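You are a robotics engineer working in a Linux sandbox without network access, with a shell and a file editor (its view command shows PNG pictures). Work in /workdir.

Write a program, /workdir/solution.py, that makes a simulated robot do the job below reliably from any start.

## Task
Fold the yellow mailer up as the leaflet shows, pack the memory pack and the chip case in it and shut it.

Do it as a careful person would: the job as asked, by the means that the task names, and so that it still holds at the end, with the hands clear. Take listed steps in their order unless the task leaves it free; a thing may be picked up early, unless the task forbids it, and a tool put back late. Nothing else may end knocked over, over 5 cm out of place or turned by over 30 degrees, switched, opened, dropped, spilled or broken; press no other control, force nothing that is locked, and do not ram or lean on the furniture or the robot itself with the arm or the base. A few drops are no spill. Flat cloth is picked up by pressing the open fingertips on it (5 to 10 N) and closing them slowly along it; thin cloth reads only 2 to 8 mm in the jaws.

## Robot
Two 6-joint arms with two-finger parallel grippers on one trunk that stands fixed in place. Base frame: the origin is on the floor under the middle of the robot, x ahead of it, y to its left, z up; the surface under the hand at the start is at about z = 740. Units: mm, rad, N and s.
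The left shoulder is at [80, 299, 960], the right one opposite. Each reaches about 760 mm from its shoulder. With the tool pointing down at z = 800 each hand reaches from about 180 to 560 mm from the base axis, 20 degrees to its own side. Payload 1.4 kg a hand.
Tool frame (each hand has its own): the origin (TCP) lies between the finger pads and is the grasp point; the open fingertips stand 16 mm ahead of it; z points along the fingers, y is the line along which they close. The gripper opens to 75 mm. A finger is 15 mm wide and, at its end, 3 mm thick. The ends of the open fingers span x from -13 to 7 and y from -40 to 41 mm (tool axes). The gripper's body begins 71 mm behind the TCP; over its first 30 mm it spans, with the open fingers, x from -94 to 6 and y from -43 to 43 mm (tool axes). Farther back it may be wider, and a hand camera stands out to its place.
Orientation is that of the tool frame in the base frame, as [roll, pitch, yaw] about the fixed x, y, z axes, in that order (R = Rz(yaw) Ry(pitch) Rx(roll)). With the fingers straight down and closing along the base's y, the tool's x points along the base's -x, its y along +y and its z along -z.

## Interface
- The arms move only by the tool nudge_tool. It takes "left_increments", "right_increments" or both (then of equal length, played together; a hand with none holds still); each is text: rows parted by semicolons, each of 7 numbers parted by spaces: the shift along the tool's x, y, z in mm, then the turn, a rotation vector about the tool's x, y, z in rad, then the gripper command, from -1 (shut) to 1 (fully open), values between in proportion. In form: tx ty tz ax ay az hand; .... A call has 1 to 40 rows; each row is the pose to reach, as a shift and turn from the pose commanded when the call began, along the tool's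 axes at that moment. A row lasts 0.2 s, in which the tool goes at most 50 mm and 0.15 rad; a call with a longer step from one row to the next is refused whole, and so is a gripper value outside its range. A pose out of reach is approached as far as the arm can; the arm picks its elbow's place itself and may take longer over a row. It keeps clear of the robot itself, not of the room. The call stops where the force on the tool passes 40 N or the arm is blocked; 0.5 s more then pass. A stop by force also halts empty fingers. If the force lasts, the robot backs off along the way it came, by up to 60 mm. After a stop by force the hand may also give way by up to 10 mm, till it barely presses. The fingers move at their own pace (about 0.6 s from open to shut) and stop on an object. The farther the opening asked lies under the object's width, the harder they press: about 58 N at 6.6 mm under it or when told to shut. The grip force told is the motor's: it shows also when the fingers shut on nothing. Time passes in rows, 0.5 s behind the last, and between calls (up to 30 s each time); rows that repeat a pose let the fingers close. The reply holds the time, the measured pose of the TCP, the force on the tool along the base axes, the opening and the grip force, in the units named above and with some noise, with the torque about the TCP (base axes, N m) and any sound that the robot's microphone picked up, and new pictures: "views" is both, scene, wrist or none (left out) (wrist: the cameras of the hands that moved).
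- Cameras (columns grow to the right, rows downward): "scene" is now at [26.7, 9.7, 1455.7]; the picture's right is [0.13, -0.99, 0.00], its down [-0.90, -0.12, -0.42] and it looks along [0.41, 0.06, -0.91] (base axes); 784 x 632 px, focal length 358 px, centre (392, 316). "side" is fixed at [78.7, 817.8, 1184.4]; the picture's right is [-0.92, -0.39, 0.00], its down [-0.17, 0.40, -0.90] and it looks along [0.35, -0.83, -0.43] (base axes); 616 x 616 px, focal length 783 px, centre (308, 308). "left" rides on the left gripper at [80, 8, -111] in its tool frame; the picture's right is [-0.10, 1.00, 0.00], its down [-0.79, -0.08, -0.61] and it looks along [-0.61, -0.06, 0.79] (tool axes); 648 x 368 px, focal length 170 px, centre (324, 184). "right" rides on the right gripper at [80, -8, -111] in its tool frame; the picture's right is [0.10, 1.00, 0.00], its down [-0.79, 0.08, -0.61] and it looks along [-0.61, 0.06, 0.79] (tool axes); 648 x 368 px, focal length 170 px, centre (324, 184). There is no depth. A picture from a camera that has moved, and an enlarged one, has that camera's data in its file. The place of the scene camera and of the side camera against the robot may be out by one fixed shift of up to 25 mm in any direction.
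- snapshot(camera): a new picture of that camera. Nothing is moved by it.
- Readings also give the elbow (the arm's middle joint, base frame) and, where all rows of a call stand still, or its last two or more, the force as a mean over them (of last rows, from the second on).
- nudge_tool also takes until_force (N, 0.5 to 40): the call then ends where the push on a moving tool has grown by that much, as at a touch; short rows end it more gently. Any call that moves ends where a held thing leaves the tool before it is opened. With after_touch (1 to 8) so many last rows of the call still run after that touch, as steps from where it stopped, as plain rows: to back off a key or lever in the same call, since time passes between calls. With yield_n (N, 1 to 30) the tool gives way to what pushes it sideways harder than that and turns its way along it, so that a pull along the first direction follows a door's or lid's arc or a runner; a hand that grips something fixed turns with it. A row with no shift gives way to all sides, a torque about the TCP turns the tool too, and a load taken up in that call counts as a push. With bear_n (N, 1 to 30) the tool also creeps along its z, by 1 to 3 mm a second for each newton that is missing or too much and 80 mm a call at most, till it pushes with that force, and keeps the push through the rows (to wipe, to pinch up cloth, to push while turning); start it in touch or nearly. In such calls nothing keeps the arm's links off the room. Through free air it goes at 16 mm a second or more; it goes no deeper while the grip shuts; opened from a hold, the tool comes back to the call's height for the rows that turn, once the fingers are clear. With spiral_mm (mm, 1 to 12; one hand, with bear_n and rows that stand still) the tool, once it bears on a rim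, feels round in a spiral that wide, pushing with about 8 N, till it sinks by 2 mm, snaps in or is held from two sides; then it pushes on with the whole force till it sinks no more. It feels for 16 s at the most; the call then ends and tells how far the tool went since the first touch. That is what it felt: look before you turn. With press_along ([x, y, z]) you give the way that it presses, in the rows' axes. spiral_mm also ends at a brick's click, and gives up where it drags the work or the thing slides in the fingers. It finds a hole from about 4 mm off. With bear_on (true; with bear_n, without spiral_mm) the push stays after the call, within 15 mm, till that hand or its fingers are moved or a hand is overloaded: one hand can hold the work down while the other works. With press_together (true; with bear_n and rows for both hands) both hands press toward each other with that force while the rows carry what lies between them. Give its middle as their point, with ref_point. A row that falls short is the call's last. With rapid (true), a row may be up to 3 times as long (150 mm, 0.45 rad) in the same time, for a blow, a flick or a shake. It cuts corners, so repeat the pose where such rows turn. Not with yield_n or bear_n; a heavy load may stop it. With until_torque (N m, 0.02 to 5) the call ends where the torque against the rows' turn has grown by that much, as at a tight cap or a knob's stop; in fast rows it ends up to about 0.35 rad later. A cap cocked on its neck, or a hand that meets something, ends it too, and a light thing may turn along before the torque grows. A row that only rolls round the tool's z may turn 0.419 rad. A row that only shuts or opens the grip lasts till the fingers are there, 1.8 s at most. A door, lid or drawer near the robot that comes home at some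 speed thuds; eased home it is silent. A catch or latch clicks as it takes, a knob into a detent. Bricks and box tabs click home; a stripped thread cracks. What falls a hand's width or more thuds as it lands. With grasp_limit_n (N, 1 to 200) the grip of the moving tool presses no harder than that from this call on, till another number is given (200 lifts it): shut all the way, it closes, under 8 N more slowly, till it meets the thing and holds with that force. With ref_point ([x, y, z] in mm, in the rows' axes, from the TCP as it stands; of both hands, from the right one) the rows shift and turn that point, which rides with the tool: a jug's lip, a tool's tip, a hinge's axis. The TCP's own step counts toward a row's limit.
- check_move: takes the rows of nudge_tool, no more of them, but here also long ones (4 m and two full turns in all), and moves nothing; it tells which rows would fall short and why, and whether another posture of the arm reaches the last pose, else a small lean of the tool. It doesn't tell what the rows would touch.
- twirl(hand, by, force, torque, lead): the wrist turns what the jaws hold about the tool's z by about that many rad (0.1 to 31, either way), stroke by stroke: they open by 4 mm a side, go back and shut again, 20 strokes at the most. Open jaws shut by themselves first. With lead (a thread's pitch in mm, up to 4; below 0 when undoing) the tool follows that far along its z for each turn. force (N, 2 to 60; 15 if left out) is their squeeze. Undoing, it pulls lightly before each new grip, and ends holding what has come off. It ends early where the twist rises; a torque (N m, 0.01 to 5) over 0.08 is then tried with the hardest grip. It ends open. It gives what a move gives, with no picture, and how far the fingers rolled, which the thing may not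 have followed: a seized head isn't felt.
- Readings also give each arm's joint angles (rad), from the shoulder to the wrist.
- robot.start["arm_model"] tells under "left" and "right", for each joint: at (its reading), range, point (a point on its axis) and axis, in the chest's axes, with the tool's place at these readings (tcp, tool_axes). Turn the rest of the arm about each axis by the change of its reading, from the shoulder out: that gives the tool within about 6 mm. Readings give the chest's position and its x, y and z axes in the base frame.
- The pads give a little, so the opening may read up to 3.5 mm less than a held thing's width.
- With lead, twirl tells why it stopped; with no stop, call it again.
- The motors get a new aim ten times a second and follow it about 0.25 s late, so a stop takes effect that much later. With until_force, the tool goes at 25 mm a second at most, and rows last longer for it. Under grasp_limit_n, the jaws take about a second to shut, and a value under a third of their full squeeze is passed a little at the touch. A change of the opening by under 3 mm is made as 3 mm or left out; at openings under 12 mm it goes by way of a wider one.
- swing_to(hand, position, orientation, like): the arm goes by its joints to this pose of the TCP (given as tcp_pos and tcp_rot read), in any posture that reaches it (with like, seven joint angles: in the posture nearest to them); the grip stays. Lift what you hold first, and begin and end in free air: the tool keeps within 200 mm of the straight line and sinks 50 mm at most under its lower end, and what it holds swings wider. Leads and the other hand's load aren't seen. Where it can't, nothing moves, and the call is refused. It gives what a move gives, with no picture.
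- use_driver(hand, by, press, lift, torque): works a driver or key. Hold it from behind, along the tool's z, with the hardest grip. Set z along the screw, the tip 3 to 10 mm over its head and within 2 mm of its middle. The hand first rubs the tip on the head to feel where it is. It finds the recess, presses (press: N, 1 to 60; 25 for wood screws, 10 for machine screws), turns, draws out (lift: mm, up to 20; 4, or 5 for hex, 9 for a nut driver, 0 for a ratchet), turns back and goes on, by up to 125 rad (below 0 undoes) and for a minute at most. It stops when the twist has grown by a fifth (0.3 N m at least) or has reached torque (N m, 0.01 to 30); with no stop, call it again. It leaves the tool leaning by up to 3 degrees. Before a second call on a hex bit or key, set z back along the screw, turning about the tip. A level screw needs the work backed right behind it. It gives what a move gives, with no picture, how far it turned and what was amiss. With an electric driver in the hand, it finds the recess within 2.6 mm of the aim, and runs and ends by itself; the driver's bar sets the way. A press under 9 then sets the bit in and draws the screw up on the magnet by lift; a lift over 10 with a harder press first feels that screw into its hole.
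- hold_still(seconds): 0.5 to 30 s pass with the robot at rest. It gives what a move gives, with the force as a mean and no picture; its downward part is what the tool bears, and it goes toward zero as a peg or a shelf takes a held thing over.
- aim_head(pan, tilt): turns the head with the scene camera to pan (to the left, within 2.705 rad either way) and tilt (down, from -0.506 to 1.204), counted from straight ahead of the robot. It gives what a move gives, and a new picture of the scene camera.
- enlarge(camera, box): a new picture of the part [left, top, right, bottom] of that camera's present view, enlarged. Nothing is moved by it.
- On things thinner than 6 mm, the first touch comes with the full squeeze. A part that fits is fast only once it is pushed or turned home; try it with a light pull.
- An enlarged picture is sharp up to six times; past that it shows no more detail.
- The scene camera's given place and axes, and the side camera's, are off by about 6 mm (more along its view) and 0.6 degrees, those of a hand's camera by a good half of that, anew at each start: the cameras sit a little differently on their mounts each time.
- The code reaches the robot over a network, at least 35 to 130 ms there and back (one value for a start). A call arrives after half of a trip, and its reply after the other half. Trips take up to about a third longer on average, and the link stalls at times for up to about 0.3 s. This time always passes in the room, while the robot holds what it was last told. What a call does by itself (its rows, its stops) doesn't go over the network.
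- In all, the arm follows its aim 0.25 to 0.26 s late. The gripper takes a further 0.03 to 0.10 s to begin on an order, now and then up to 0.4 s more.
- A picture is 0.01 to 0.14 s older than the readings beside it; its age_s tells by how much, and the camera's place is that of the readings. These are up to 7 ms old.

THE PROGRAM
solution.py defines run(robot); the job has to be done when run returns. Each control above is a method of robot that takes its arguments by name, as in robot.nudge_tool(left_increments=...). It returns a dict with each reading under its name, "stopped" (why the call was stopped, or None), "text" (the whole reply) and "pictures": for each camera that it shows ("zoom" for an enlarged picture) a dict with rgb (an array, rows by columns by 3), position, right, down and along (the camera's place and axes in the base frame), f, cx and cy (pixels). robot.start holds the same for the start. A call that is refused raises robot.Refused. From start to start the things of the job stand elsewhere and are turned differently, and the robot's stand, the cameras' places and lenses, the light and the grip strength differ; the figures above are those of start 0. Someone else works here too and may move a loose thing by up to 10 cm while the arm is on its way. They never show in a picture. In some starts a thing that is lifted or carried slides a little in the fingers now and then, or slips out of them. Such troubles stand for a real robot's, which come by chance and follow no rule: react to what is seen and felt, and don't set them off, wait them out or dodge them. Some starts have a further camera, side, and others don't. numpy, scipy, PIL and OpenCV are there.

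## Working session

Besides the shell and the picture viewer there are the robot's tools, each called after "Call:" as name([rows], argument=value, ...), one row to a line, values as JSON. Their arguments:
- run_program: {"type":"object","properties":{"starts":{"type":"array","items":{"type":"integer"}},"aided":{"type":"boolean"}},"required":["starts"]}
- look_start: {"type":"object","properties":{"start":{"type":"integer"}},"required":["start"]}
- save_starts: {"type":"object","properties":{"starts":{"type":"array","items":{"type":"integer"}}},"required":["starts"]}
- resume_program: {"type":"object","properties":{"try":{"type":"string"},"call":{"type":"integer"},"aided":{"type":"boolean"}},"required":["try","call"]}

Start 0 reads:
clock: 0.0
left_tcp_pos: [274.4, 285.0, 949.5]
left_tcp_rot: [3.138, 0.002, 3.14]
left_contact_force: [0.4, 0.6, 0.5]
left_moment: [-0.03, 0.0, 0.04]
left_finger_gap: 74.9
left_finger_force: 0.0
left_joint angles: [0.059, -0.044, 0.0, 1.988, 1.196, 1.574, 0.058]
left_elbow: [68.9, 299.2, 1224.0]
right_tcp_pos: [269.2, -17.4, 951.5]
right_tcp_rot: [3.126, -0.005, -3.121]
right_contact_force: [-0.4, 0.3, 0.1]
right_moment: [0.04, 0.0, 0.05]
right_finger_gap: 74.9
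right_finger_force: 0.0
right_joint angles: [0.834, 0.414, 0.0, 1.438, 1.283, 1.555, 0.815]
right_elbow: [145.0, -206.1, 1202.2]
chest position: [0.1, -0.1, 959.9]
chest axes: [[1.0, 0.0004, 0.0], [-0.0004, 1.0, 0.0], [0.0, 0.0, 1.0]]
head pan, tilt: [0.133, 1.138]
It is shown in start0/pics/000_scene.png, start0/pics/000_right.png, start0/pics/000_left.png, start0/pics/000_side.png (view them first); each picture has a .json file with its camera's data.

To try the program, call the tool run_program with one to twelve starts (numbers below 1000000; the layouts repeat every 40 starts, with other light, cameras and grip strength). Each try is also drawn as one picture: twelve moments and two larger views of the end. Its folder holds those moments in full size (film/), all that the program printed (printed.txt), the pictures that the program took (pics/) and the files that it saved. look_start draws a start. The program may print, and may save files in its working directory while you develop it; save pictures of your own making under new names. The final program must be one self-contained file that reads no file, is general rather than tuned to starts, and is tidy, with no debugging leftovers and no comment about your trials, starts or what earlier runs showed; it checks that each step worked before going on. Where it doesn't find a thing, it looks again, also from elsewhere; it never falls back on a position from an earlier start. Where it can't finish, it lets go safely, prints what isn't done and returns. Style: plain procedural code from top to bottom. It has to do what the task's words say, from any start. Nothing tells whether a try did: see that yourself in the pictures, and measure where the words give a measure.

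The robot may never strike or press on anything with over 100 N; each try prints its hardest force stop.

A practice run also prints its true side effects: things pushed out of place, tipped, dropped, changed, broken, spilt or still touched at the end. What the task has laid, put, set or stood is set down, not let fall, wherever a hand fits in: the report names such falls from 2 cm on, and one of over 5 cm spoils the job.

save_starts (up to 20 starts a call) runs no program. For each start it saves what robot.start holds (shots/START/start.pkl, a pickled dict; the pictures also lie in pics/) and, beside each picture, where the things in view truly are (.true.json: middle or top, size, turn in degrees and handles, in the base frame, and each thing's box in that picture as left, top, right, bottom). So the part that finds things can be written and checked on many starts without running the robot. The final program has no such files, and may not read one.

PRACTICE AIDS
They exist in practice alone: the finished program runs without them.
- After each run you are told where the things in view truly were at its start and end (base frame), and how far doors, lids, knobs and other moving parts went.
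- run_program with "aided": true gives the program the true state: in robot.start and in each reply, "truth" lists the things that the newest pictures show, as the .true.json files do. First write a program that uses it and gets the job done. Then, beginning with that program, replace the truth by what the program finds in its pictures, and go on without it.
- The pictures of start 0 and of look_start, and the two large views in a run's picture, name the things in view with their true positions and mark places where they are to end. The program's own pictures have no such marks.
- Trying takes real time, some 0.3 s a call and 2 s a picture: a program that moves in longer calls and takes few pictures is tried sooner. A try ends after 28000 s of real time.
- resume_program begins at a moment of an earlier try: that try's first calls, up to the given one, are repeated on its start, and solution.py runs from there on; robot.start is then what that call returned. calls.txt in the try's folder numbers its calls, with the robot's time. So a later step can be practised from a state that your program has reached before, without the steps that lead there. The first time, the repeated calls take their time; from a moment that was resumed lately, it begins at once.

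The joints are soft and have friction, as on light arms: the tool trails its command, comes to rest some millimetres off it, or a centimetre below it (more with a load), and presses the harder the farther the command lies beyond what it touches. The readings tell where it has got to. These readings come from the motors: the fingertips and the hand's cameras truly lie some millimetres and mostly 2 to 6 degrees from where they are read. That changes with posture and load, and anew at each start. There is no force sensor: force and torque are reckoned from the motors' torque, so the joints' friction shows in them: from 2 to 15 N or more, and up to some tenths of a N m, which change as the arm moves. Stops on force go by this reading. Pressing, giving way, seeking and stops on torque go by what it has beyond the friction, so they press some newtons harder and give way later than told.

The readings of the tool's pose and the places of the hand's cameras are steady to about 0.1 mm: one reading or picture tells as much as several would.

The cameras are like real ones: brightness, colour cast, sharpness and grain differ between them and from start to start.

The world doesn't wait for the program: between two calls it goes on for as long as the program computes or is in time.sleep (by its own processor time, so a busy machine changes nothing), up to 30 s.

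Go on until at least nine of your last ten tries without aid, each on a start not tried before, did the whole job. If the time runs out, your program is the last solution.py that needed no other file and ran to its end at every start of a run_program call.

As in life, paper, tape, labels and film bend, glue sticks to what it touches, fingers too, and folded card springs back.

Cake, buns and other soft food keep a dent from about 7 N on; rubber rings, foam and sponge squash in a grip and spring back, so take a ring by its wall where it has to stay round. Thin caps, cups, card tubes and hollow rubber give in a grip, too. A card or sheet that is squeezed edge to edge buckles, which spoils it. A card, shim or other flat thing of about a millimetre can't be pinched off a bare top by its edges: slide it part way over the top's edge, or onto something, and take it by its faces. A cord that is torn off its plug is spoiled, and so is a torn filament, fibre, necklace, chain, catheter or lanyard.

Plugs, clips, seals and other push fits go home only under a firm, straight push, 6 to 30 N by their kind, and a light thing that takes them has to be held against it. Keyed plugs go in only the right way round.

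```bash
cd /workdir; ls -laR . | head -50; cat start0/pics/*.json; nproc; free -g; python3 -V
```

```text
.:
total 16
drwxr-xr-x  4 agent agent 4096 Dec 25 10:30 .
drwxr-xr-x 22 root  root  4096 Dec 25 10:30 ..
drwxr-xr-x  2 agent agent 4096 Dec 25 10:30 pics
drwxr-xr-x  3 agent agent 4096 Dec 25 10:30 start0

./pics:
total 8
drwxr-xr-x 2 agent agent 4096 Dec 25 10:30 .
drwxr-xr-x 4 agent agent 4096 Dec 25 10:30 ..

./start0:
total 12
drwxr-xr-x 3 agent agent 4096 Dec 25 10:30 .
drwxr-xr-x 4 agent agent 4096 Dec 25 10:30 ..
drwxr-xr-x 2 agent agent 4096 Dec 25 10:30 pics

./start0/pics:
total 1892
drwxr-xr-x 2 agent agent   4096 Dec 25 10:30 .
drwxr-xr-x 3 agent agent   4096 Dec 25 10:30 ..
-rw-r--r-- 1 agent agent    193 Jan  1  1970 000_left.json
-rw-r--r-- 1 agent agent 323715 Jan  1  1970 000_left.png
-rw-r--r-- 1 agent agent    195 Jan  1  1970 000_right.json
-rw-r--r-- 1 agent agent 342544 Jan  1  1970 000_right.png
-rw-r--r-- 1 agent agent    192 Jan  1  1970 000_scene.json
-rw-r--r-- 1 agent agent 717414 Jan  1  1970 000_scene.png
-rw-r--r-- 1 agent agent    196 Jan  1  1970 000_side.json
-rw-r--r-- 1 agent agent 517467 Jan  1  1970 000_side.png
{"position": [193.4, 292.0, 1059.9], "right": [0.098, 0.9952, 0.0028], "down": [0.7847, -0.079, 0.6148], "along": [0.612, -0.058, -0.7886], "f": 170.1, "cx": 324.0, "cy": 184.0, "age_s": 0.077}{"position": [189.6, -28.7, 1063.7], "right": [-0.1191, 0.9928, 0.015], "down": [0.7876, 0.0853, 0.6103], "along": [0.6046, 0.0845, -0.7921], "f": 170.1, "cx": 324.0, "cy": 184.0, "age_s": 0.099}{"position": [26.7, 9.7, 1455.7], "right": [0.1325, -0.9912, 0.0], "down": [-0.9001, -0.1203, -0.4187], "along": [0.415, 0.0555, -0.9081], "f": 358.2, "cx": 392.0, "cy": 316.0, "age_s": 0.079}{"position": [78.7, 817.8, 1184.4], "right": [-0.9212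, -0.3892, 0.0], "down": [-0.1676, 0.3968, -0.9025], "along": [0.3512, -0.8313, -0.4307], "f": 782.8, "cx": 308.0, "cy": 308.0, "age_s": 0.083}2
               total        used        free      shared  buff/cache   available
Mem:               3           0           3           0           0           3
Swap:              0           0           0
Python 3.13.15
```

View /workdir/start0/pics/000_scene.png

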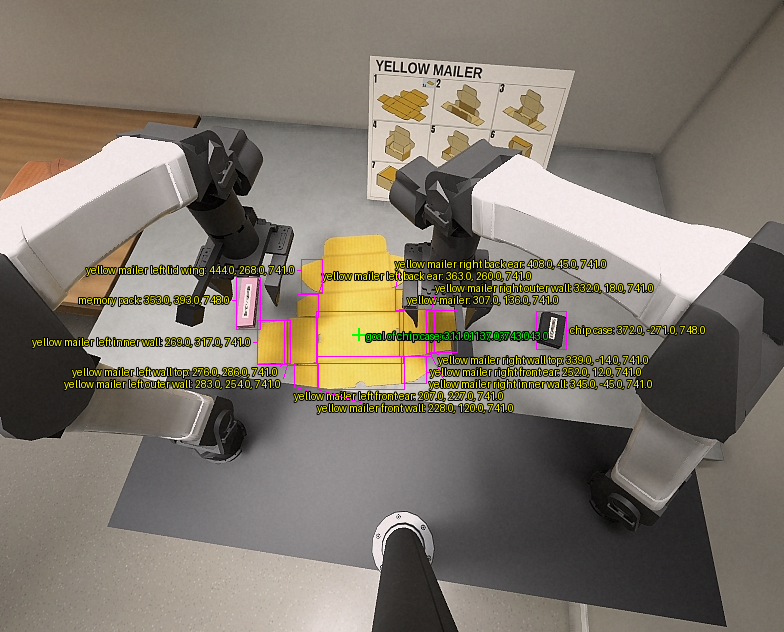

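View /workdir/start0/pics/000_right.png

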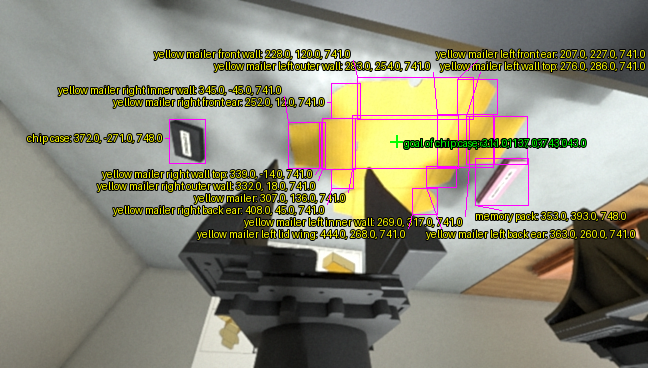

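View /workdir/start0/pics/000_left.png

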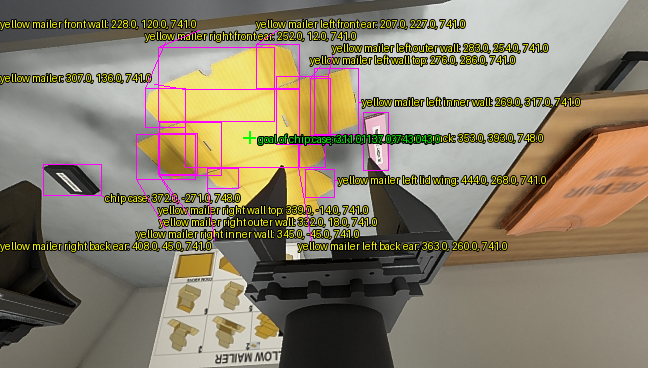

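View /workdir/start0/pics/000_side.png

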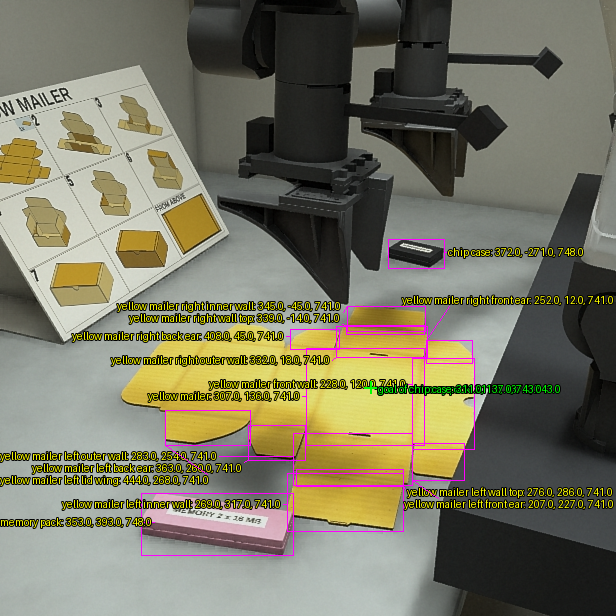

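Call:
save_starts(starts=[0,1,2,3,4,5,6,7,8,9,10,11,12,13,14,15,16,17,18,19])

```text
shots/0: start.pkl, pics/000_scene.true.json, pics/000_right.true.json, pics/000_left.true.json, pics/000_side.true.json
shots/1: start.pkl, pics/000_scene.true.json, pics/000_right.true.json, pics/000_left.true.json, pics/000_side.true.json
shots/2: start.pkl, pics/000_scene.true.json, pics/000_right.true.json, pics/000_left.true.json, pics/000_side.true.json
shots/3: start.pkl, pics/000_scene.true.json, pics/000_right.true.json, pics/000_left.true.json, pics/000_side.true.json
shots/4: start.pkl, pics/000_scene.true.json, pics/000_right.true.json, pics/000_left.true.json, pics/000_side.true.json
shots/5: start.pkl, pics/000_scene.true.json, pics/000_right.true.json, pics/000_left.true.json, pics/000_side.true.json
shots/6: start.pkl, pics/000_scene.true.json, pics/000_right.true.json, pics/000_left.true.json, pics/000_side.true.json
shots/7: start.pkl, pics/000_scene.true.json, pics/000_right.true.json, pics/000_left.true.json, pics/000_side.true.json
shots/8: start.pkl, pics/000_scene.true.json, pics/000_right.true.json, pics/000_left.true.json, pics/000_side.true.json
shots/9: start.pkl, pics/000_scene.true.json, pics/000_right.true.json, pics/000_left.true.json, pics/000_side.true.json
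shots/10: start.pkl, pics/000_scene.true.json, pics/000_right.true.json, pics/000_left.true.json, pics/000_side.true.json
shots/11: start.pkl, pics/000_scene.true.json, pics/000_right.true.json, pics/000_left.true.json, pics/000_side.true.json
shots/12: start.pkl, pics/000_scene.true.json, pics/000_right.true.json, pics/000_left.true.json, pics/000_side.true.json
shots/13: start.pkl, pics/000_scene.true.json, pics/000_right.true.json, pics/000_left.true.json, pics/000_side.true.json
shots/14: start.pkl, pics/000_scene.true.json, pics/000_right.true.json, pics/000_left.true.json, pics/000_side.true.json
shots/15: start.pkl, pics/000_scene.true.json, pics/000_right.true.json, pics/000_left.true.json, pics/000_side.true.json
shots/16: start.pkl, pics/000_scene.true.json, pics/000_right.true.json, pics/000_left.true.json, pics/000_side.true.json
shots/17: start.pkl, pics/000_scene.true.json, pics/000_right.true.json, pics/000_left.true.json, pics/000_side.true.json
shots/18: start.pkl, pics/000_scene.true.json, pics/000_right.true.json, pics/000_left.true.json, pics/000_side.true.json
shots/19: start.pkl, pics/000_scene.true.json, pics/000_right.true.json, pics/000_left.true.json, pics/000_side.true.json
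```

Call:
save_starts(starts=[20,21,22,23,24,25,26,27,28,29,30,31,32,33,34,35,36,37,38,39])

```text
shots/20: start.pkl, pics/000_scene.true.json, pics/000_right.true.json, pics/000_left.true.json, pics/000_side.true.json
shots/21: start.pkl, pics/000_scene.true.json, pics/000_right.true.json, pics/000_left.true.json, pics/000_side.true.json
shots/22: start.pkl, pics/000_scene.true.json, pics/000_right.true.json, pics/000_left.true.json, pics/000_side.true.json
shots/23: start.pkl, pics/000_scene.true.json, pics/000_right.true.json, pics/000_left.true.json, pics/000_side.true.json
shots/24: start.pkl, pics/000_scene.true.json, pics/000_right.true.json, pics/000_left.true.json, pics/000_side.true.json
shots/25: start.pkl, pics/000_scene.true.json, pics/000_right.true.json, pics/000_left.true.json, pics/000_side.true.json
shots/26: start.pkl, pics/000_scene.true.json, pics/000_right.true.json, pics/000_left.true.json, pics/000_side.true.json
shots/27: start.pkl, pics/000_scene.true.json, pics/000_right.true.json, pics/000_left.true.json, pics/000_side.true.json
shots/28: start.pkl, pics/000_scene.true.json, pics/000_right.true.json, pics/000_left.true.json, pics/000_side.true.json
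shots/29: start.pkl, pics/000_scene.true.json, pics/000_right.true.json, pics/000_left.true.json, pics/000_side.true.json
shots/30: start.pkl, pics/000_scene.true.json, pics/000_right.true.json, pics/000_left.true.json, pics/000_side.true.json
shots/31: start.pkl, pics/000_scene.true.json, pics/000_right.true.json, pics/000_left.true.json, pics/000_side.true.json
shots/32: start.pkl, pics/000_scene.true.json, pics/000_right.true.json, pics/000_left.true.json, pics/000_side.true.json
shots/33: start.pkl, pics/000_scene.true.json, pics/000_right.true.json, pics/000_left.true.json, pics/000_side.true.json
shots/34: start.pkl, pics/000_scene.true.json, pics/000_right.true.json, pics/000_left.true.json, pics/000_side.true.json
shots/35: start.pkl, pics/000_scene.true.json, pics/000_right.true.json, pics/000_left.true.json, pics/000_side.true.json
shots/36: start.pkl, pics/000_scene.true.json, pics/000_right.true.json, pics/000_left.true.json, pics/000_side.true.json
shots/37: start.pkl, pics/000_scene.true.json, pics/000_right.true.json, pics/000_left.true.json, pics/000_side.true.json
shots/38: start.pkl, pics/000_scene.true.json, pics/000_right.true.json, pics/000_left.true.json, pics/000_side.true.json
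shots/39: start.pkl, pics/000_scene.true.json, pics/000_right.true.json, pics/000_left.true.json, pics/000_side.true.json
```

```bash
cd /workdir; ls -R shots/0; cat shots/0/pics/000_scene.true.json; echo; python3 -c "
import pickle,pprint
d=pickle.load(open('shots/0/start.pkl','rb'))
for k,v in d.items():
    if k=='pictures':
        for c,p in v.items(): print(c,{a:(b if a!='rgb' else b.shape) for a,b in p.items()})
    else: print(k,':'); pprint.pprint(v,width=200)
"; pip list 2>/dev/null
```

```text
shots/0:
pics
start.pkl

shots/0/pics:
000_left.json
000_left.png
000_left.true.json
000_right.json
000_right.png
000_right.true.json
000_scene.json
000_scene.png
000_scene.true.json
000_side.json
000_side.png
000_side.true.json
{"time_s": 0.0, "things": [{"name": "yellow mailer", "centre": [307.0, 136.0, 741.0], "size": [181.0, 103.0, 3.0], "yaw": -78.0, "tilt": 0, "foot_top_z": [740.0, 743.0], "box": [316, 311, 403, 363]}, {"name": "memory pack", "centre": [353.0, 393.0, 748.0], "size": [120.0, 36.0, 16.0], "yaw": -169.0, "tilt": 0, "foot_top_z": [740.0, 756.0], "box": [236, 277, 260, 329]}, {"name": "yellow mailer inside", "top": [311.0, 137.0, 743.0], "size": [137.0, 76.0], "yaw": -78.0}, {"name": "chip case", "centre": [372.0, -271.0, 748.0], "size": [72.0, 48.0, 17.0], "yaw": -11.0, "tilt": 0, "foot_top_z": [740.0, 757.0], "box": [536, 311, 566, 349]}, {"name": "yellow mailer left wall top", "centre": [276.0, 286.0, 741.0], "moves": "turns", "axis": [0.98, 0.2, 0.0], "pivot": [277.0, 283.0, 741.0], "now": -0.0, "shut_open": [90.0, 0.0], "box": [284, 320, 290, 363]}, {"name": "yellow mailer left inner wall", "centre": [269.0, 317.0, 741.0], "handles": [[265.0, 338.0, 741.0]], "moves": "turns", "axis": [0.98, 0.2, 0.0], "pivot": [275.0, 289.0, 741.0], "now": -0.0,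 "shut_open": [90.0, 0.0], "box": [257, 320, 287, 364]}, {"name": "yellow mailer left outer wall", "centre": [283.0, 254.0, 741.0], "moves": "turns", "axis": [0.98, 0.2, 0.0], "pivot": [289.0, 225.0, 741.0], "now": -0.0, "shut_open": [90.0, 0.0], "box": [287, 317, 317, 365]}, {"name": "yellow mailer right front ear", "centre": [252.0, 12.0, 741.0], "handles": [[259.0, -4.0, 741.0]], "moves": "turns", "axis": [-0.98, -0.2, 0.0], "pivot": [245.0, 34.0, 741.0], "now": -0.0, "shut_open": [90.0, 0.0], "box": [401, 356, 426, 383]}, {"name": "yellow mailer right wall top", "centre": [339.0, -14.0, 741.0], "moves": "turns", "axis": [-0.98, -0.2, 0.0], "pivot": [338.0, -11.0, 741.0], "now": -0.0, "shut_open": [90.0, 0.0], "box": [426, 310, 434, 353]}, {"name": "yellow mailer right outer wall", "centre": [332.0, 18.0, 741.0], "moves": "turns", "axis": [-0.98, -0.2, 0.0], "pivot": [326.0, 47.0, 741.0], "now": -0.0, "shut_open": [90.0, 0.0], "box": [399, 309, 431, 356]}, {"name": "yellow mailer right inner wall", "centre": [345.0, -45.0, 741.0], "handles": [[350.0, -66.0, 741.0]], "moves": "turns", "axis": [-0.98, -0.2, 0.0], "pivot": [339.0, -17.0, 741.0], "now": -0.0, "shut_open": [90.0, 0.0], "box": [429, 310, 457, 352]}, {"name": "yellow mailer left front ear", "centre": [207.0, 227.0, 741.0], "handles": [[207.0, 245.0, 741.0]], "moves": "turns", "axis": [0.98, 0.2, 0.0], "pivot": [209.0, 205.0, 741.0], "now": -0.0, "shut_open": [90.0, 0.0], "box": [294, 363, 318, 387]}, {"name": "yellow mailer left back ear", "centre": [363.0, 260.0, 741.0], "handles": [[356.0, 276.0, 741.0]], "moves": "turns", "axis": [0.98, 0.2, 0.0], "pivot": [369.0, 238.0, 741.0], "now": 0.0, "shut_open": [90.0, 0.0], "box": [297, 294, 318, 317]}, {"name": "yellow mailer front wall", "centre": [228.0, 120.0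, 741.0], "moves": "turns", "axis": [-0.2, 0.98, 0.0], "pivot": [257.0, 126.0, 741.0], "now": 0.0, "shut_open": [90.0, 0.0], "box": [317, 356, 404, 389]}, {"name": "yellow mailer right back ear", "centre": [408.0, 45.0, 741.0], "handles": [[407.0, 27.0, 741.0]], "moves": "turns", "axis": [-0.98, -0.2, 0.0], "pivot": [405.0, 67.0, 741.0], "now": 0.0, "shut_open": [90.0, 0.0], "box": [395, 289, 403, 310]}, {"name": "yellow mailer left lid wing", "centre": [444.0, 268.0, 741.0], "handles": [[450.0, 290.0, 741.0]], "moves": "turns", "axis": [0.98, 0.2, 0.0], "pivot": [446.0, 246.0, 741.0], "now": 0.0, "shut_open": [90.0, 0.0], "box": [301, 259, 322, 293]}]}
stopped :
None
text :
('clock: 0.0\n'
 'left_tcp_pos: [274.4, 285.0, 949.5]\n'
 'left_tcp_rot: [3.138, 0.002, 3.14]\n'
 'left_contact_force: [0.4, 0.6, 0.5]\n'
 'left_moment: [-0.03, 0.0, 0.04]\n'
 'left_finger_gap: 74.9\n'
 'left_finger_force: 0.0\n'
 'left_joint angles: [0.059, -0.044, 0.0, 1.988, 1.196, 1.574, 0.058]\n'
 'left_elbow: [68.9, 299.2, 1224.0]\n'
 'right_tcp_pos: [269.2, -17.4, 951.5]\n'
 'right_tcp_rot: [3.126, -0.005, -3.121]\n'
 'right_contact_force: [-0.4, 0.3, 0.1]\n'
 'right_moment: [0.04, 0.0, 0.05]\n'
 'right_finger_gap: 74.9\n'
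 'right_finger_force: 0.0\n'
 'right_joint angles: [0.834, 0.414, 0.0, 1.438, 1.283, 1.555, 0.815]\n'
 'right_elbow: [145.0, -206.1, 1202.2]\n'
 'chest position: [0.1, -0.1, 959.9]\n'
 'chest axes: [[1.0, 0.0004, 0.0], [-0.0004, 1.0, 0.0], [0.0, 0.0, 1.0]]\n'
 'head pan, tilt: [0.133, 1.138]')
clock :
0.0
left_tcp_pos :
[274.4, 285.0, 949.5]
left_tcp_rot :
[3.138, 0.002, 3.14]
left_contact_force :
[0.4, 0.6, 0.5]
left_moment :
[-0.03, 0.0, 0.04]
left_finger_gap :
74.9
left_finger_force :
0.0
left_joint angles :
[0.059, -0.044, 0.0, 1.988, 1.196, 1.574, 0.058]
left_elbow :
[68.9, 299.2, 1224.0]
right_tcp_pos :
[269.2, -17.4, 951.5]
right_tcp_rot :
[3.126, -0.005, -3.121]
right_contact_force :
[-0.4, 0.3, 0.1]
right_moment :
[0.04, 0.0, 0.05]
right_finger_gap :
74.9
right_finger_force :
0.0
right_joint angles :
[0.834, 0.414, 0.0, 1.438, 1.283, 1.555, 0.815]
right_elbow :
[145.0, -206.1, 1202.2]
chest position :
[0.1, -0.1, 959.9]
chest axes :
[[1.0, 0.0004, 0.0], [-0.0004, 1.0, 0.0], [0.0, 0.0, 1.0]]
head pan, tilt :
[0.133, 1.138]
scene {'position': array([  26.7,    9.7, 1455.7]), 'right': array([ 0.1325, -0.9912,  0.    ]), 'down': array([-0.9001, -0.1203, -0.4187]), 'along': array([ 0.415 ,  0.0555, -0.9081]), 'f': 358.2, 'cx': 392.0, 'cy': 316.0, 'age_s': 0.079, 'rgb': (632, 784, 3)}
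right {'position': array([ 189.6,  -28.7, 1063.7]), 'right': array([-0.1191,  0.9928,  0.015 ]), 'down': array([0.7876, 0.0853, 0.6103]), 'along': array([ 0.6046,  0.0845, -0.7921]), 'f': 170.1, 'cx': 324.0, 'cy': 184.0, 'age_s': 0.099, 'rgb': (368, 648, 3)}
left {'position': array([ 193.4,  292. , 1059.9]), 'right': array([0.098 , 0.9952, 0.0028]), 'down': array([ 0.7847, -0.079 ,  0.6148]), 'along': array([ 0.612 , -0.058 , -0.7886]), 'f': 170.1, 'cx': 324.0, 'cy': 184.0, 'age_s': 0.077, 'rgb': (368, 648, 3)}
side {'position': array([  78.7,  817.8, 1184.4]), 'right': array([-0.9212, -0.3892,  0.    ]), 'down': array([-0.1676,  0.3968, -0.9025]), 'along': array([ 0.3512, -0.8313, -0.4307]), 'f': 782.8, 'cx': 308.0, 'cy': 308.0, 'age_s': 0.083, 'rgb': (616, 616, 3)}
arm_model :
{'left': {'at': [0.06004, -0.04294, 0.0, 1.98845, 1.19485, 1.57411, 0.05725],
          'axis': [[0.0, 0.0, -1.0], [0.06, 0.9982, 0.0], [0.0, 0.0, 0.0], [0.06, 0.9982, 0.0], [0.06, 0.9982, 0.0], [0.9982, -0.06, 0.0013], [-0.0015, -0.0032, 1.0]],
          'point': [[60.0, 300.0, -40.9], [80.0, 298.8, 0.0], [80.0, 298.8, 0.0], [68.6, 299.5, 263.8], [318.1, 284.5, 229.9], [357.7, 282.1, 156.0], [318.3, 284.6, 120.6]],
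          'range': [[-2.58309, 3.01942], [-1.53589, 2.05949], [0.0, 0.0], [0.03491, 3.05433], [-1.53589, 1.53589], [0.03491, 3.10669], [-2.05949, 2.05949]],
          'slides': [False, False, False, False, False, False, False],
          'tcp': [274.5, 285.1, -10.4],
          'tool_axes': [[-1.0, 0.0028, -0.0015], [0.0028, 1.0, 0.0032], [0.0015, 0.0032, -1.0]]},
 'right': {'at': [0.83497, 0.41364, 0.0, 1.43728, 1.28352, 1.55596, 0.81524],
           'axis': [[0.0, 0.0, 1.0], [-0.7413, 0.6712, 0.0], [0.0, 0.0, 0.0], [-0.7413, 0.6712, 0.0], [-0.7413, 0.6712, 0.0], [-0.6712, -0.7413, -0.0071], [-0.0063, 0.0153, -0.9999]],
           'point': [[60.0, -300.0, -40.9], [73.4, -285.2, 0.0], [73.4, -285.2, 0.0], [144.6, -206.5, 241.7], [313.8, -19.7, 231.7], [340.7, 10.0, 157.9], [313.9, -18.7, 122.4]],
           'range': [[-2.58309, 3.01942], [-1.53589, 2.05949], [0.0, 0.0], [0.03491, 3.05433], [-1.53589, 1.53589], [0.03491, 3.10669], [-2.05949, 2.05949]],
           'slides': [False, False, False, False, False, False, False],
           'tcp': [269.1, -17.6, -8.4],
           'tool_axes': [[-0.9998, -0.0198, 0.006], [-0.0197, 0.9997, 0.0154], [-0.0063, 0.0153, -0.9999]]}}
```

```bash
cd /workdir; cat > /tmp/a.py <<'E'
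import json,glob,pickle
for s in range(40):
    th={}
    for f in glob.glob(f'shots/{s}/pics/*.true.json'):
        for t in json.load(open(f))['things']: th[t['name']]=t
    d=pickle.load(open(f'shots/{s}/start.pkl','rb'))
    print(s, list(d['pictures'].keys())[3:], d['head pan, tilt'], d['left_tcp_pos'], d['right_tcp_pos'], d['pictures']['scene']['f'], d['pictures']['left']['f'])
    for n,t in th.items():
        if 'size' in t: print('    ',n,t.get('centre',t.get('top')),t['size'],t['yaw'])
E
python3 /tmp/a.py; python3 -c "
import numpy,scipy,cv2,PIL;print(numpy.__version__,scipy.__version__,cv2.__version__,PIL.__version__)
import matplotlib"; python3 -c "import mujoco"
```

```text
0 ['side'] [0.133, 1.138] [274.4, 285.0, 949.5] [269.2, -17.4, 951.5] 358.2 170.1
     yellow mailer [307.0, 136.0, 741.0] [181.0, 103.0, 3.0] -78.0
     memory pack [353.0, 393.0, 748.0] [120.0, 36.0, 16.0] -169.0
     yellow mailer inside [311.0, 137.0, 743.0] [137.0, 76.0] -78.0
     chip case [372.0, -271.0, 748.0] [72.0, 48.0, 17.0] -11.0
1 ['side'] [0.033, 1.056] [309.6, 118.0, 976.0] [255.3, -472.7, 991.6] 361.1 170.1
     yellow mailer [452.0, -25.0, 741.0] [181.0, 103.0, 3.0] -105.0
     memory pack [460.0, 288.0, 748.0] [120.0, 36.0, 16.0] -105.0
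     yellow mailer inside [455.0, -26.0, 743.0] [137.0, 76.0] -105.0
     chip case [495.0, -321.0, 748.0] [72.0, 48.0, 17.0] -20.0
2 ['side'] [0.033, 1.105] [357.9, 169.3, 951.9] [315.2, -107.3, 973.1] 320.4 170.1
     yellow mailer [308.0, 12.0, 741.0] [181.0, 103.0, 3.0] -97.0
     memory pack [394.0, 338.0, 748.0] [120.0, 36.0, 16.0] 75.0
     yellow mailer inside [312.0, 11.0, 743.0] [137.0, 76.0] -97.0
     chip case [396.0, -326.0, 748.0] [72.0, 48.0, 17.0] 35.0
3 ['side'] [-0.164, 0.852] [277.9, 442.8, 996.2] [304.4, -549.9, 950.9] 370.9 170.1
     yellow mailer [456.0, -36.0, 741.0] [181.0, 103.0, 3.0] -83.0
     memory pack [476.0, 263.0, 748.0] [120.0, 36.0, 16.0] 97.0
     yellow mailer inside [460.0, -35.0, 743.0] [137.0, 76.0] -83.0
     chip case [499.0, -374.0, 748.0] [72.0, 48.0, 17.0] 36.0
4 ['side'] [-0.058, 1.094] [323.0, 73.7, 953.8] [326.2, -221.8, 977.9] 325.7 170.1
     yellow mailer [399.0, -60.0, 741.0] [181.0, 103.0, 3.0] -147.0
     memory pack [374.0, 265.0, 748.0] [120.0, 36.0, 16.0] 71.0
     yellow mailer inside [401.0, -63.0, 743.0] [137.0, 76.0] -147.0
     chip case [356.0, -342.0, 748.0] [72.0, 48.0, 17.0] 12.0
5 ['side'] [-0.01, 1.154] [301.3, 546.0, 953.2] [280.1, -443.1, 950.7] 297.7 170.1
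     yellow mailer [485.0, 36.0, 741.0] [181.0, 103.0, 3.0] -97.0
     memory pack [525.0, 397.0, 748.0] [120.0, 36.0, 16.0] 123.0
     yellow mailer inside [489.0, 36.0, 743.0] [137.0, 76.0] -97.0
     chip case [456.0, -262.0, 748.0] [72.0, 48.0, 17.0] 20.0
6 ['side'] [0.154, 0.915] [355.9, 172.2, 951.1] [308.8, -122.6, 951.5] 326.5 170.1
     yellow mailer [474.0, 45.0, 741.0] [181.0, 103.0, 3.0] -85.0
     memory pack [464.0, 347.0, 748.0] [120.0, 36.0, 16.0] 24.0
     yellow mailer inside [478.0, 45.0, 743.0] [137.0, 76.0] -85.0
     chip case [543.0, -303.0, 748.0] [72.0, 48.0, 17.0] -2.0
7 ['side'] [-0.127, 1.026] [264.1, 73.6, 1010.1] [293.1, -155.6, 984.7] 376.7 170.1
     yellow mailer [480.0, -106.0, 741.0] [181.0, 103.0, 3.0] -93.0
     memory pack [490.0, 266.0, 748.0] [120.0, 36.0, 16.0] -39.0
     yellow mailer inside [484.0, -106.0, 743.0] [137.0, 76.0] -93.0
     chip case [469.0, -394.0, 748.0] [72.0, 48.0, 17.0] 9.0
8 ['side'] [-0.003, 0.874] [265.8, 454.5, 1012.2] [317.9, -529.6, 952.6] 344.4 170.1
     yellow mailer [483.0, -49.0, 741.0] [181.0, 103.0, 3.0] -41.0
     memory pack [510.0, 353.0, 748.0] [120.0, 36.0, 16.0] 15.0
     yellow mailer inside [486.0, -46.0, 743.0] [137.0, 76.0] -41.0
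     chip case [490.0, -289.0, 748.0] [72.0, 48.0, 17.0] -29.0
9 ['side'] [0.269, 1.112] [309.2, 247.6, 1019.4] [267.5, -23.7, 951.8] 350.5 170.1
     yellow mailer [370.0, 122.0, 741.0] [181.0, 103.0, 3.0] -20.0
     memory pack [339.0, 468.0, 748.0] [120.0, 36.0, 16.0] 114.0
     yellow mailer inside [371.0, 126.0, 743.0] [137.0, 76.0] -20.0
     chip case [363.0, -183.0, 748.0] [72.0, 48.0, 17.0] 24.0
10 ['side'] [0.234, 0.859] [278.7, 182.3, 999.5] [366.1, -460.2, 949.2] 356.7 170.1
     yellow mailer [461.0, 134.0, 741.0] [181.0, 103.0, 3.0] -105.0
     memory pack [483.0, 416.0, 748.0] [120.0, 36.0, 16.0] 131.0
     yellow mailer inside [464.0, 133.0, 743.0] [137.0, 76.0] -105.0
     chip case [545.0, -285.0, 748.0] [72.0, 48.0, 17.0] 33.0
11 ['side'] [0.117, 1.094] [358.7, 161.6, 952.1] [312.6, -112.2, 952.3] 350.7 170.1
     yellow mailer [406.0, 34.0, 741.0] [181.0, 103.0, 3.0] -41.0
     memory pack [431.0, 364.0, 748.0] [120.0, 36.0, 16.0] 36.0
     yellow mailer inside [409.0, 37.0, 743.0] [137.0, 76.0] -41.0
     chip case [380.0, -243.0, 748.0] [72.0, 48.0, 17.0] -17.0
12 ['side'] [-0.124, 1.098] [313.9, 109.0, 951.6] [290.2, -156.8, 1013.9] 348.2 170.1
     yellow mailer [407.0, 9.0, 741.0] [181.0, 103.0, 3.0] -60.0
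     memory pack [459.0, 304.0, 748.0] [120.0, 36.0, 16.0] -25.0
     yellow mailer inside [410.0, 11.0, 743.0] [137.0, 76.0] -60.0
     chip case [418.0, -345.0, 748.0] [72.0, 48.0, 17.0] 40.0
13 ['side'] [-0.227, 0.89] [370.9, 450.4, 952.7] [279.8, -182.0, 997.9] 370.1 170.1
     yellow mailer [433.0, -126.0, 741.0] [181.0, 103.0, 3.0] -94.0
     memory pack [420.0, 244.0, 748.0] [120.0, 36.0, 16.0] 52.0
     yellow mailer inside [437.0, -127.0, 743.0] [137.0, 76.0] -94.0
     chip case [498.0, -434.0, 748.0] [72.0, 48.0, 17.0] -22.0
14 ['side'] [0.243, 1.107] [322.8, 232.5, 999.2] [319.6, -94.3, 951.9] 364.7 170.1
     yellow mailer [349.0, 57.0, 741.0] [181.0, 103.0, 3.0] -70.0
     memory pack [398.0, 359.0, 748.0] [120.0, 36.0, 16.0] 29.0
     yellow mailer inside [353.0, 58.0, 743.0] [137.0, 76.0] -70.0
     chip case [363.0, -221.0, 748.0] [72.0, 48.0, 17.0] -4.0
15 ['side'] [-0.035, 1.145] [262.9, 75.6, 989.1] [324.7, -222.9, 995.1] 337.6 170.1
     yellow mailer [303.0, -55.0, 741.0] [181.0, 103.0, 3.0] -108.0
     memory pack [362.0, 272.0, 748.0] [120.0, 36.0, 16.0] -43.0
     yellow mailer inside [307.0, -56.0, 743.0] [137.0, 76.0] -108.0
     chip case [440.0, -395.0, 748.0] [72.0, 48.0, 17.0] 1.0
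16 ['side'] [0.035, 1.03] [298.7, 148.6, 973.9] [310.3, -120.8, 950.2] 370.6 170.1
     yellow mailer [468.0, 71.0, 741.0] [181.0, 103.0, 3.0] -113.0
     memory pack [440.0, 361.0, 748.0] [120.0, 36.0, 16.0] 160.0
     yellow mailer inside [472.0, 70.0, 743.0] [137.0, 76.0] -113.0
     chip case [532.0, -294.0, 748.0] [72.0, 48.0, 17.0] 12.0
17 ['side'] [0.148, 0.803] [268.4, 452.2, 1010.2] [258.2, -471.7, 1020.8] 297.0 170.1
     yellow mailer [456.0, -45.0, 741.0] [181.0, 103.0, 3.0] -84.0
     memory pack [561.0, 355.0, 748.0] [120.0, 36.0, 16.0] 13.0
     yellow mailer inside [460.0, -45.0, 743.0] [137.0, 76.0] -84.0
     chip case [529.0, -325.0, 748.0] [72.0, 48.0, 17.0] 18.0
18 ['side'] [0.103, 1.124] [331.0, 259.0, 951.7] [268.8, -41.2, 951.8] 322.9 170.1
     yellow mailer [376.0, 72.0, 741.0] [181.0, 103.0, 3.0] -61.0
     memory pack [333.0, 352.0, 748.0] [120.0, 36.0, 16.0] -134.0
     yellow mailer inside [379.0, 74.0, 743.0] [137.0, 76.0] -61.0
     chip case [390.0, -273.0, 748.0] [72.0, 48.0, 17.0] 21.0
19 ['side'] [0.044, 0.948] [350.6, 186.7, 952.3] [328.5, -523.7, 954.5] 304.9 170.1
     yellow mailer [461.0, -6.0, 741.0] [181.0, 103.0, 3.0] -136.0
     memory pack [377.0, 345.0, 748.0] [120.0, 36.0, 16.0] 116.0
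     yellow mailer inside [464.0, -9.0, 743.0] [137.0, 76.0] -136.0
     chip case [467.0, -308.0, 748.0] [72.0, 48.0, 17.0] 4.0
20 ['side'] [-0.049, 1.025] [325.6, 75.0, 951.6] [381.5, -244.6, 950.3] 321.1 170.1
     yellow mailer [488.0, -157.0, 741.0] [181.0, 103.0, 3.0] -56.0
     memory pack [450.0, 270.0, 748.0] [120.0, 36.0, 16.0] 15.0
     yellow mailer inside [492.0, -155.0, 743.0] [137.0, 76.0] -56.0
     chip case [481.0, -391.0, 748.0] [72.0, 48.0, 17.0] 30.0
21 ['side'] [0.168, 1.121] [330.0, 216.5, 951.6] [266.7, -54.5, 951.6] 333.4 170.1
     yellow mailer [374.0, 102.0, 741.0] [181.0, 103.0, 3.0] -52.0
     memory pack [344.0, 418.0, 748.0] [120.0, 36.0, 16.0] -29.0
     yellow mailer inside [377.0, 104.0, 743.0] [137.0, 76.0] -52.0
     chip case [378.0, -225.0, 748.0] [72.0, 48.0, 17.0] 2.0
22 ['side'] [0.162, 1.04] [244.5, 485.1, 994.9] [316.8, -97.0, 951.0] 302.3 170.1
     yellow mailer [442.0, 57.0, 741.0] [181.0, 103.0, 3.0] -95.0
     memory pack [493.0, 360.0, 748.0] [120.0, 36.0, 16.0] -93.0
     yellow mailer inside [446.0, 57.0, 743.0] [137.0, 76.0] -95.0
     chip case [474.0, -277.0, 748.0] [72.0, 48.0, 17.0] 13.0
23 ['side'] [0.098, 1.011] [301.7, 141.5, 988.2] [315.1, -109.8, 950.9] 378.4 170.1
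     yellow mailer [489.0, 24.0, 741.0] [181.0, 103.0, 3.0] -88.0
     memory pack [475.0, 361.0, 748.0] [120.0, 36.0, 16.0] -170.0
     yellow mailer inside [493.0, 24.0, 743.0] [137.0, 76.0] -88.0
     chip case [508.0, -269.0, 748.0] [72.0, 48.0, 17.0] -2.0
24 ['side'] [0.079, 1.084] [309.6, 127.1, 951.8] [313.3, -112.4, 951.7] 320.9 170.1
     yellow mailer [408.0, -35.0, 741.0] [181.0, 103.0, 3.0] -71.0
     memory pack [465.0, 350.0, 748.0] [120.0, 36.0, 16.0] 112.0
     yellow mailer inside [412.0, -34.0, 743.0] [137.0, 76.0] -71.0
     chip case [400.0, -305.0, 748.0] [72.0, 48.0, 17.0] -8.0
25 ['side'] [0.066, 1.122] [259.6, 74.5, 1003.3] [307.6, -122.2, 982.1] 325.6 170.1
     yellow mailer [339.0, -38.0, 741.0] [181.0, 103.0, 3.0] -89.0
     memory pack [383.0, 314.0, 748.0] [120.0, 36.0, 16.0] 81.0
     yellow mailer inside [343.0, -38.0, 743.0] [137.0, 76.0] -89.0
     chip case [333.0, -324.0, 748.0] [72.0, 48.0, 17.0] 4.0
26 ['side'] [0.311, 1.124] [217.3, 608.6, 950.8] [268.7, -19.2, 951.9] 339.8 170.1
     yellow mailer [327.0, 150.0, 741.0] [181.0, 103.0, 3.0] -109.0
     memory pack [334.0, 447.0, 748.0] [120.0, 36.0, 16.0] 77.0
     yellow mailer inside [331.0, 149.0, 743.0] [137.0, 76.0] -109.0
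     chip case [373.0, -185.0, 748.0] [72.0, 48.0, 17.0] -8.0
27 ['side'] [0.328, 0.988] [315.4, 239.4, 950.6] [294.2, -409.2, 947.4] 392.2 170.1
     yellow mailer [357.0, 89.0, 741.0] [181.0, 103.0, 3.0] -107.0
     memory pack [404.0, 425.0, 748.0] [120.0, 36.0, 16.0] -83.0
     yellow mailer inside [361.0, 88.0, 743.0] [137.0, 76.0] -107.0
     chip case [474.0, -203.0, 748.0] [72.0, 48.0, 17.0] 35.0
28 ['side'] [0.079, 1.035] [359.0, 165.6, 952.1] [312.2, -117.7, 951.9] 323.4 170.1
     yellow mailer [391.0, 20.0, 741.0] [181.0, 103.0, 3.0] -77.0
     memory pack [348.0, 392.0, 748.0] [120.0, 36.0, 16.0] -86.0
     yellow mailer inside [395.0, 21.0, 743.0] [137.0, 76.0] -77.0
     chip case [412.0, -278.0, 748.0] [72.0, 48.0, 17.0] -31.0
29 ['side'] [0.323, 1.192] [329.3, 310.3, 950.3] [303.2, -383.8, 946.4] 315.0 170.1
     yellow mailer [355.0, 158.0, 741.0] [181.0, 103.0, 3.0] -106.0
     memory pack [277.0, 406.0, 748.0] [120.0, 36.0, 16.0] 27.0
     yellow mailer inside [359.0, 156.0, 743.0] [137.0, 76.0] -106.0
     chip case [331.0, -278.0, 748.0] [72.0, 48.0, 17.0] 4.0
30 ['side'] [0.272, 1.086] [301.0, 552.0, 950.2] [345.7, -492.8, 953.0] 331.4 170.1
     yellow mailer [411.0, 12.0, 741.0] [181.0, 103.0, 3.0] -91.0
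     memory pack [436.0, 406.0, 748.0] [120.0, 36.0, 16.0] -146.0
     yellow mailer inside [415.0, 12.0, 743.0] [137.0, 76.0] -91.0
     chip case [517.0, -214.0, 748.0] [72.0, 48.0, 17.0] 15.0
31 ['side'] [0.246, 1.098] [318.9, 231.0, 1023.5] [268.0, -21.1, 951.2] 407.4 170.1
     yellow mailer [380.0, 116.0, 741.0] [181.0, 103.0, 3.0] -77.0
     memory pack [376.0, 422.0, 748.0] [120.0, 36.0, 16.0] -43.0
     yellow mailer inside [384.0, 116.0, 743.0] [137.0, 76.0] -77.0
     chip case [448.0, -167.0, 748.0] [72.0, 48.0, 17.0] -14.0
32 ['side'] [-0.012, 1.096] [276.2, 576.6, 954.6] [319.0, -94.6, 951.6] 318.7 170.1
     yellow mailer [401.0, 95.0, 741.0] [181.0, 103.0, 3.0] -83.0
     memory pack [462.0, 417.0, 748.0] [120.0, 36.0, 16.0] 127.0
     yellow mailer inside [405.0, 95.0, 743.0] [137.0, 76.0] -83.0
     chip case [384.0, -287.0, 748.0] [72.0, 48.0, 17.0] 24.0
33 ['side'] [0.136, 1.009] [259.3, 88.8, 1006.3] [346.4, -190.2, 950.0] 310.8 170.1
     yellow mailer [363.0, -30.0, 741.0] [181.0, 103.0, 3.0] -109.0
     memory pack [406.0, 349.0, 748.0] [120.0, 36.0, 16.0] -95.0
     yellow mailer inside [367.0, -32.0, 743.0] [137.0, 76.0] -109.0
     chip case [316.0, -295.0, 748.0] [72.0, 48.0, 17.0] 4.0
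34 ['side'] [-0.016, 1.093] [252.8, 98.0, 1016.6] [306.0, -127.8, 951.6] 341.8 170.1
     yellow mailer [385.0, 20.0, 741.0] [181.0, 103.0, 3.0] -72.0
     memory pack [459.0, 361.0, 748.0] [120.0, 36.0, 16.0] -173.0
     yellow mailer inside [389.0, 22.0, 743.0] [137.0, 76.0] -72.0
     chip case [434.0, -336.0, 748.0] [72.0, 48.0, 17.0] 37.0
35 ['side'] [0.271, 1.141] [322.7, 269.9, 986.5] [265.7, -49.8, 951.2] 357.0 170.1
     yellow mailer [319.0, 119.0, 741.0] [181.0, 103.0, 3.0] 2.0
     memory pack [313.0, 421.0, 748.0] [120.0, 36.0, 16.0] -164.0
     yellow mailer inside [319.0, 123.0, 743.0] [137.0, 76.0] 2.0
     chip case [383.0, -229.0, 748.0] [72.0, 48.0, 17.0] 6.0
36 ['side'] [0.15, 1.089] [352.5, 176.9, 952.0] [256.0, -84.6, 1014.7] 344.0 170.1
     yellow mailer [277.0, 6.0, 741.0] [181.0, 103.0, 3.0] -79.0
     memory pack [386.0, 400.0, 748.0] [120.0, 36.0, 16.0] 76.0
     yellow mailer inside [280.0, 7.0, 743.0] [137.0, 76.0] -79.0
     chip case [394.0, -257.0, 748.0] [72.0, 48.0, 17.0] 27.0
37 ['side'] [-0.126, 1.168] [311.4, 113.6, 951.8] [258.9, -471.1, 994.0] 315.8 170.1
     yellow mailer [312.0, -5.0, 741.0] [181.0, 103.0, 3.0] -109.0
     memory pack [439.0, 298.0, 748.0] [120.0, 36.0, 16.0] 53.0
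     yellow mailer inside [316.0, -7.0, 743.0] [137.0, 76.0] -109.0
     chip case [354.0, -337.0, 748.0] [72.0, 48.0, 17.0] -24.0
38 ['side'] [0.195, 1.012] [303.9, 136.3, 979.2] [324.2, -76.9, 952.0] 301.8 170.1
     yellow mailer [509.0, 21.0, 741.0] [181.0, 103.0, 3.0] -127.0
     memory pack [450.0, 403.0, 748.0] [120.0, 36.0, 16.0] 27.0
     yellow mailer inside [513.0, 19.0, 743.0] [137.0, 76.0] -127.0
     chip case [537.0, -248.0, 748.0] [72.0, 48.0, 17.0] -22.0
39 ['side'] [0.325, 1.063] [350.2, 335.8, 951.5] [378.9, -438.4, 948.6] 398.4 170.1
     yellow mailer [494.0, 147.0, 741.0] [181.0, 103.0, 3.0] -81.0
     memory pack [452.0, 458.0, 748.0] [120.0, 36.0, 16.0] 111.0
     yellow mailer inside [498.0, 148.0, 743.0] [137.0, 76.0] -81.0
     chip case [470.0, -182.0, 748.0] [72.0, 48.0, 17.0] 14.0
2.3.5 1.16.1 4.12.0 12.3.0Traceback (most recent call last):
  File "<string>", line 3, in <module>
    import matplotlib
ModuleNotFoundError: No module named 'matplotlib'
```

```bash
cd /workdir; python3 - <<'E'
import json,glob
th={}
for f in glob.glob(f'shots/0/pics/*.true.json'):
    for t in json.load(open(f))['things']: th[t['name']]=t
for n,t in th.items(): print(t)
from PIL import Image
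W=Image.new('RGB',(784*2,632*2))
for i,s in enumerate([0,1,2,3]):
    W.paste(Image.open(f'shots/{s}/pics/000_scene.png'),((i%2)*784,(i//2)*632))
W.save('/tmp/m.png')
E
```

```text
{'name': 'yellow mailer', 'centre': [307.0, 136.0, 741.0], 'size': [181.0, 103.0, 3.0], 'yaw': -78.0, 'tilt': 0, 'foot_top_z': [740.0, 743.0], 'box': [185, 89, 299, 167]}
{'name': 'memory pack', 'centre': [353.0, 393.0, 748.0], 'size': [120.0, 36.0, 16.0], 'yaw': -169.0, 'tilt': 0, 'foot_top_z': [740.0, 756.0], 'box': [363, 112, 388, 170]}
{'name': 'yellow mailer inside', 'top': [311.0, 137.0, 743.0], 'size': [137.0, 76.0], 'yaw': -78.0}
{'name': 'chip case', 'centre': [372.0, -271.0, 748.0], 'size': [72.0, 48.0, 17.0], 'yaw': -11.0, 'tilt': 0, 'foot_top_z': [740.0, 757.0], 'box': [43, 164, 101, 195]}
{'name': 'yellow mailer left wall top', 'centre': [276.0, 286.0, 741.0], 'moves': 'turns', 'axis': [0.98, 0.2, 0.0], 'pivot': [277.0, 283.0, 741.0], 'now': -0.0, 'shut_open': [90.0, 0.0], 'box': [310, 78, 330, 135]}
{'name': 'yellow mailer left inner wall', 'centre': [269.0, 317.0, 741.0], 'handles': [[265.0, 338.0, 741.0]], 'moves': 'turns', 'axis': [0.98, 0.2, 0.0], 'pivot': [275.0, 289.0, 741.0], 'now': -0.0, 'shut_open': [90.0, 0.0], 'box': [314, 68, 358, 134]}
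{'name': 'yellow mailer left outer wall', 'centre': [283.0, 254.0, 741.0], 'moves': 'turns', 'axis': [0.98, 0.2, 0.0], 'pivot': [289.0, 225.0, 741.0], 'now': -0.0, 'shut_open': [90.0, 0.0], 'box': [276, 76, 328, 144]}
{'name': 'yellow mailer right front ear', 'centre': [252.0, 12.0, 741.0], 'handles': [[259.0, -4.0, 741.0]], 'moves': 'turns', 'axis': [-0.98, -0.2, 0.0], 'pivot': [245.0, 34.0, 741.0], 'now': -0.0, 'shut_open': [90.0, 0.0], 'box': [145, 88, 185, 127]}
{'name': 'yellow mailer right wall top', 'centre': [339.0, -14.0, 741.0], 'moves': 'turns', 'axis': [-0.98, -0.2, 0.0], 'pivot': [338.0, -11.0, 741.0], 'now': -0.0, 'shut_open': [90.0, 0.0], 'box': [158, 133, 197, 174]}
{'name': 'yellow mailer right outer wall', 'centre': [332.0, 18.0, 741.0], 'moves': 'turns', 'axis': [-0.98, -0.2, 0.0], 'pivot': [326.0, 47.0, 741.0], 'now': -0.0, 'shut_open': [90.0, 0.0], 'box': [159, 122, 221, 175]}
{'name': 'yellow mailer right inner wall', 'centre': [345.0, -45.0, 741.0], 'handles': [[350.0, -66.0, 741.0]], 'moves': 'turns', 'axis': [-0.98, -0.2, 0.0], 'pivot': [339.0, -17.0, 741.0], 'now': -0.0, 'shut_open': [90.0, 0.0], 'box': [136, 134, 195, 179]}
{'name': 'yellow mailer left front ear', 'centre': [207.0, 227.0, 741.0], 'handles': [[207.0, 245.0, 741.0]], 'moves': 'turns', 'axis': [0.98, 0.2, 0.0], 'pivot': [209.0, 205.0, 741.0], 'now': -0.0, 'shut_open': [90.0, 0.0], 'box': [256, 44, 299, 88]}
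{'name': 'yellow mailer left back ear', 'centre': [363.0, 260.0, 741.0], 'handles': [[356.0, 276.0, 741.0]], 'moves': 'turns', 'axis': [0.98, 0.2, 0.0], 'pivot': [369.0, 238.0, 741.0], 'now': 0.0, 'shut_open': [90.0, 0.0], 'box': [298, 140, 325, 167]}
{'name': 'yellow mailer front wall', 'centre': [228.0, 120.0, 741.0], 'moves': 'turns', 'axis': [-0.2, 0.98, 0.0], 'pivot': [257.0, 126.0, 741.0], 'now': 0.0, 'shut_open': [90.0, 0.0], 'box': [158, 47, 274, 121]}
{'name': 'yellow mailer right back ear', 'centre': [408.0, 45.0, 741.0], 'handles': [[407.0, 27.0, 741.0]], 'moves': 'turns', 'axis': [-0.98, -0.2, 0.0], 'pivot': [405.0, 67.0, 741.0], 'now': 0.0, 'shut_open': [90.0, 0.0], 'box': [207, 168, 238, 188]}
{'name': 'yellow mailer left lid wing', 'centre': [444.0, 268.0, 741.0], 'handles': [[450.0, 290.0, 741.0]], 'moves': 'turns', 'axis': [0.98, 0.2, 0.0], 'pivot': [446.0, 246.0, 741.0], 'now': 0.0, 'shut_open': [90.0, 0.0], 'box': [305, 169, 334, 197]}
```

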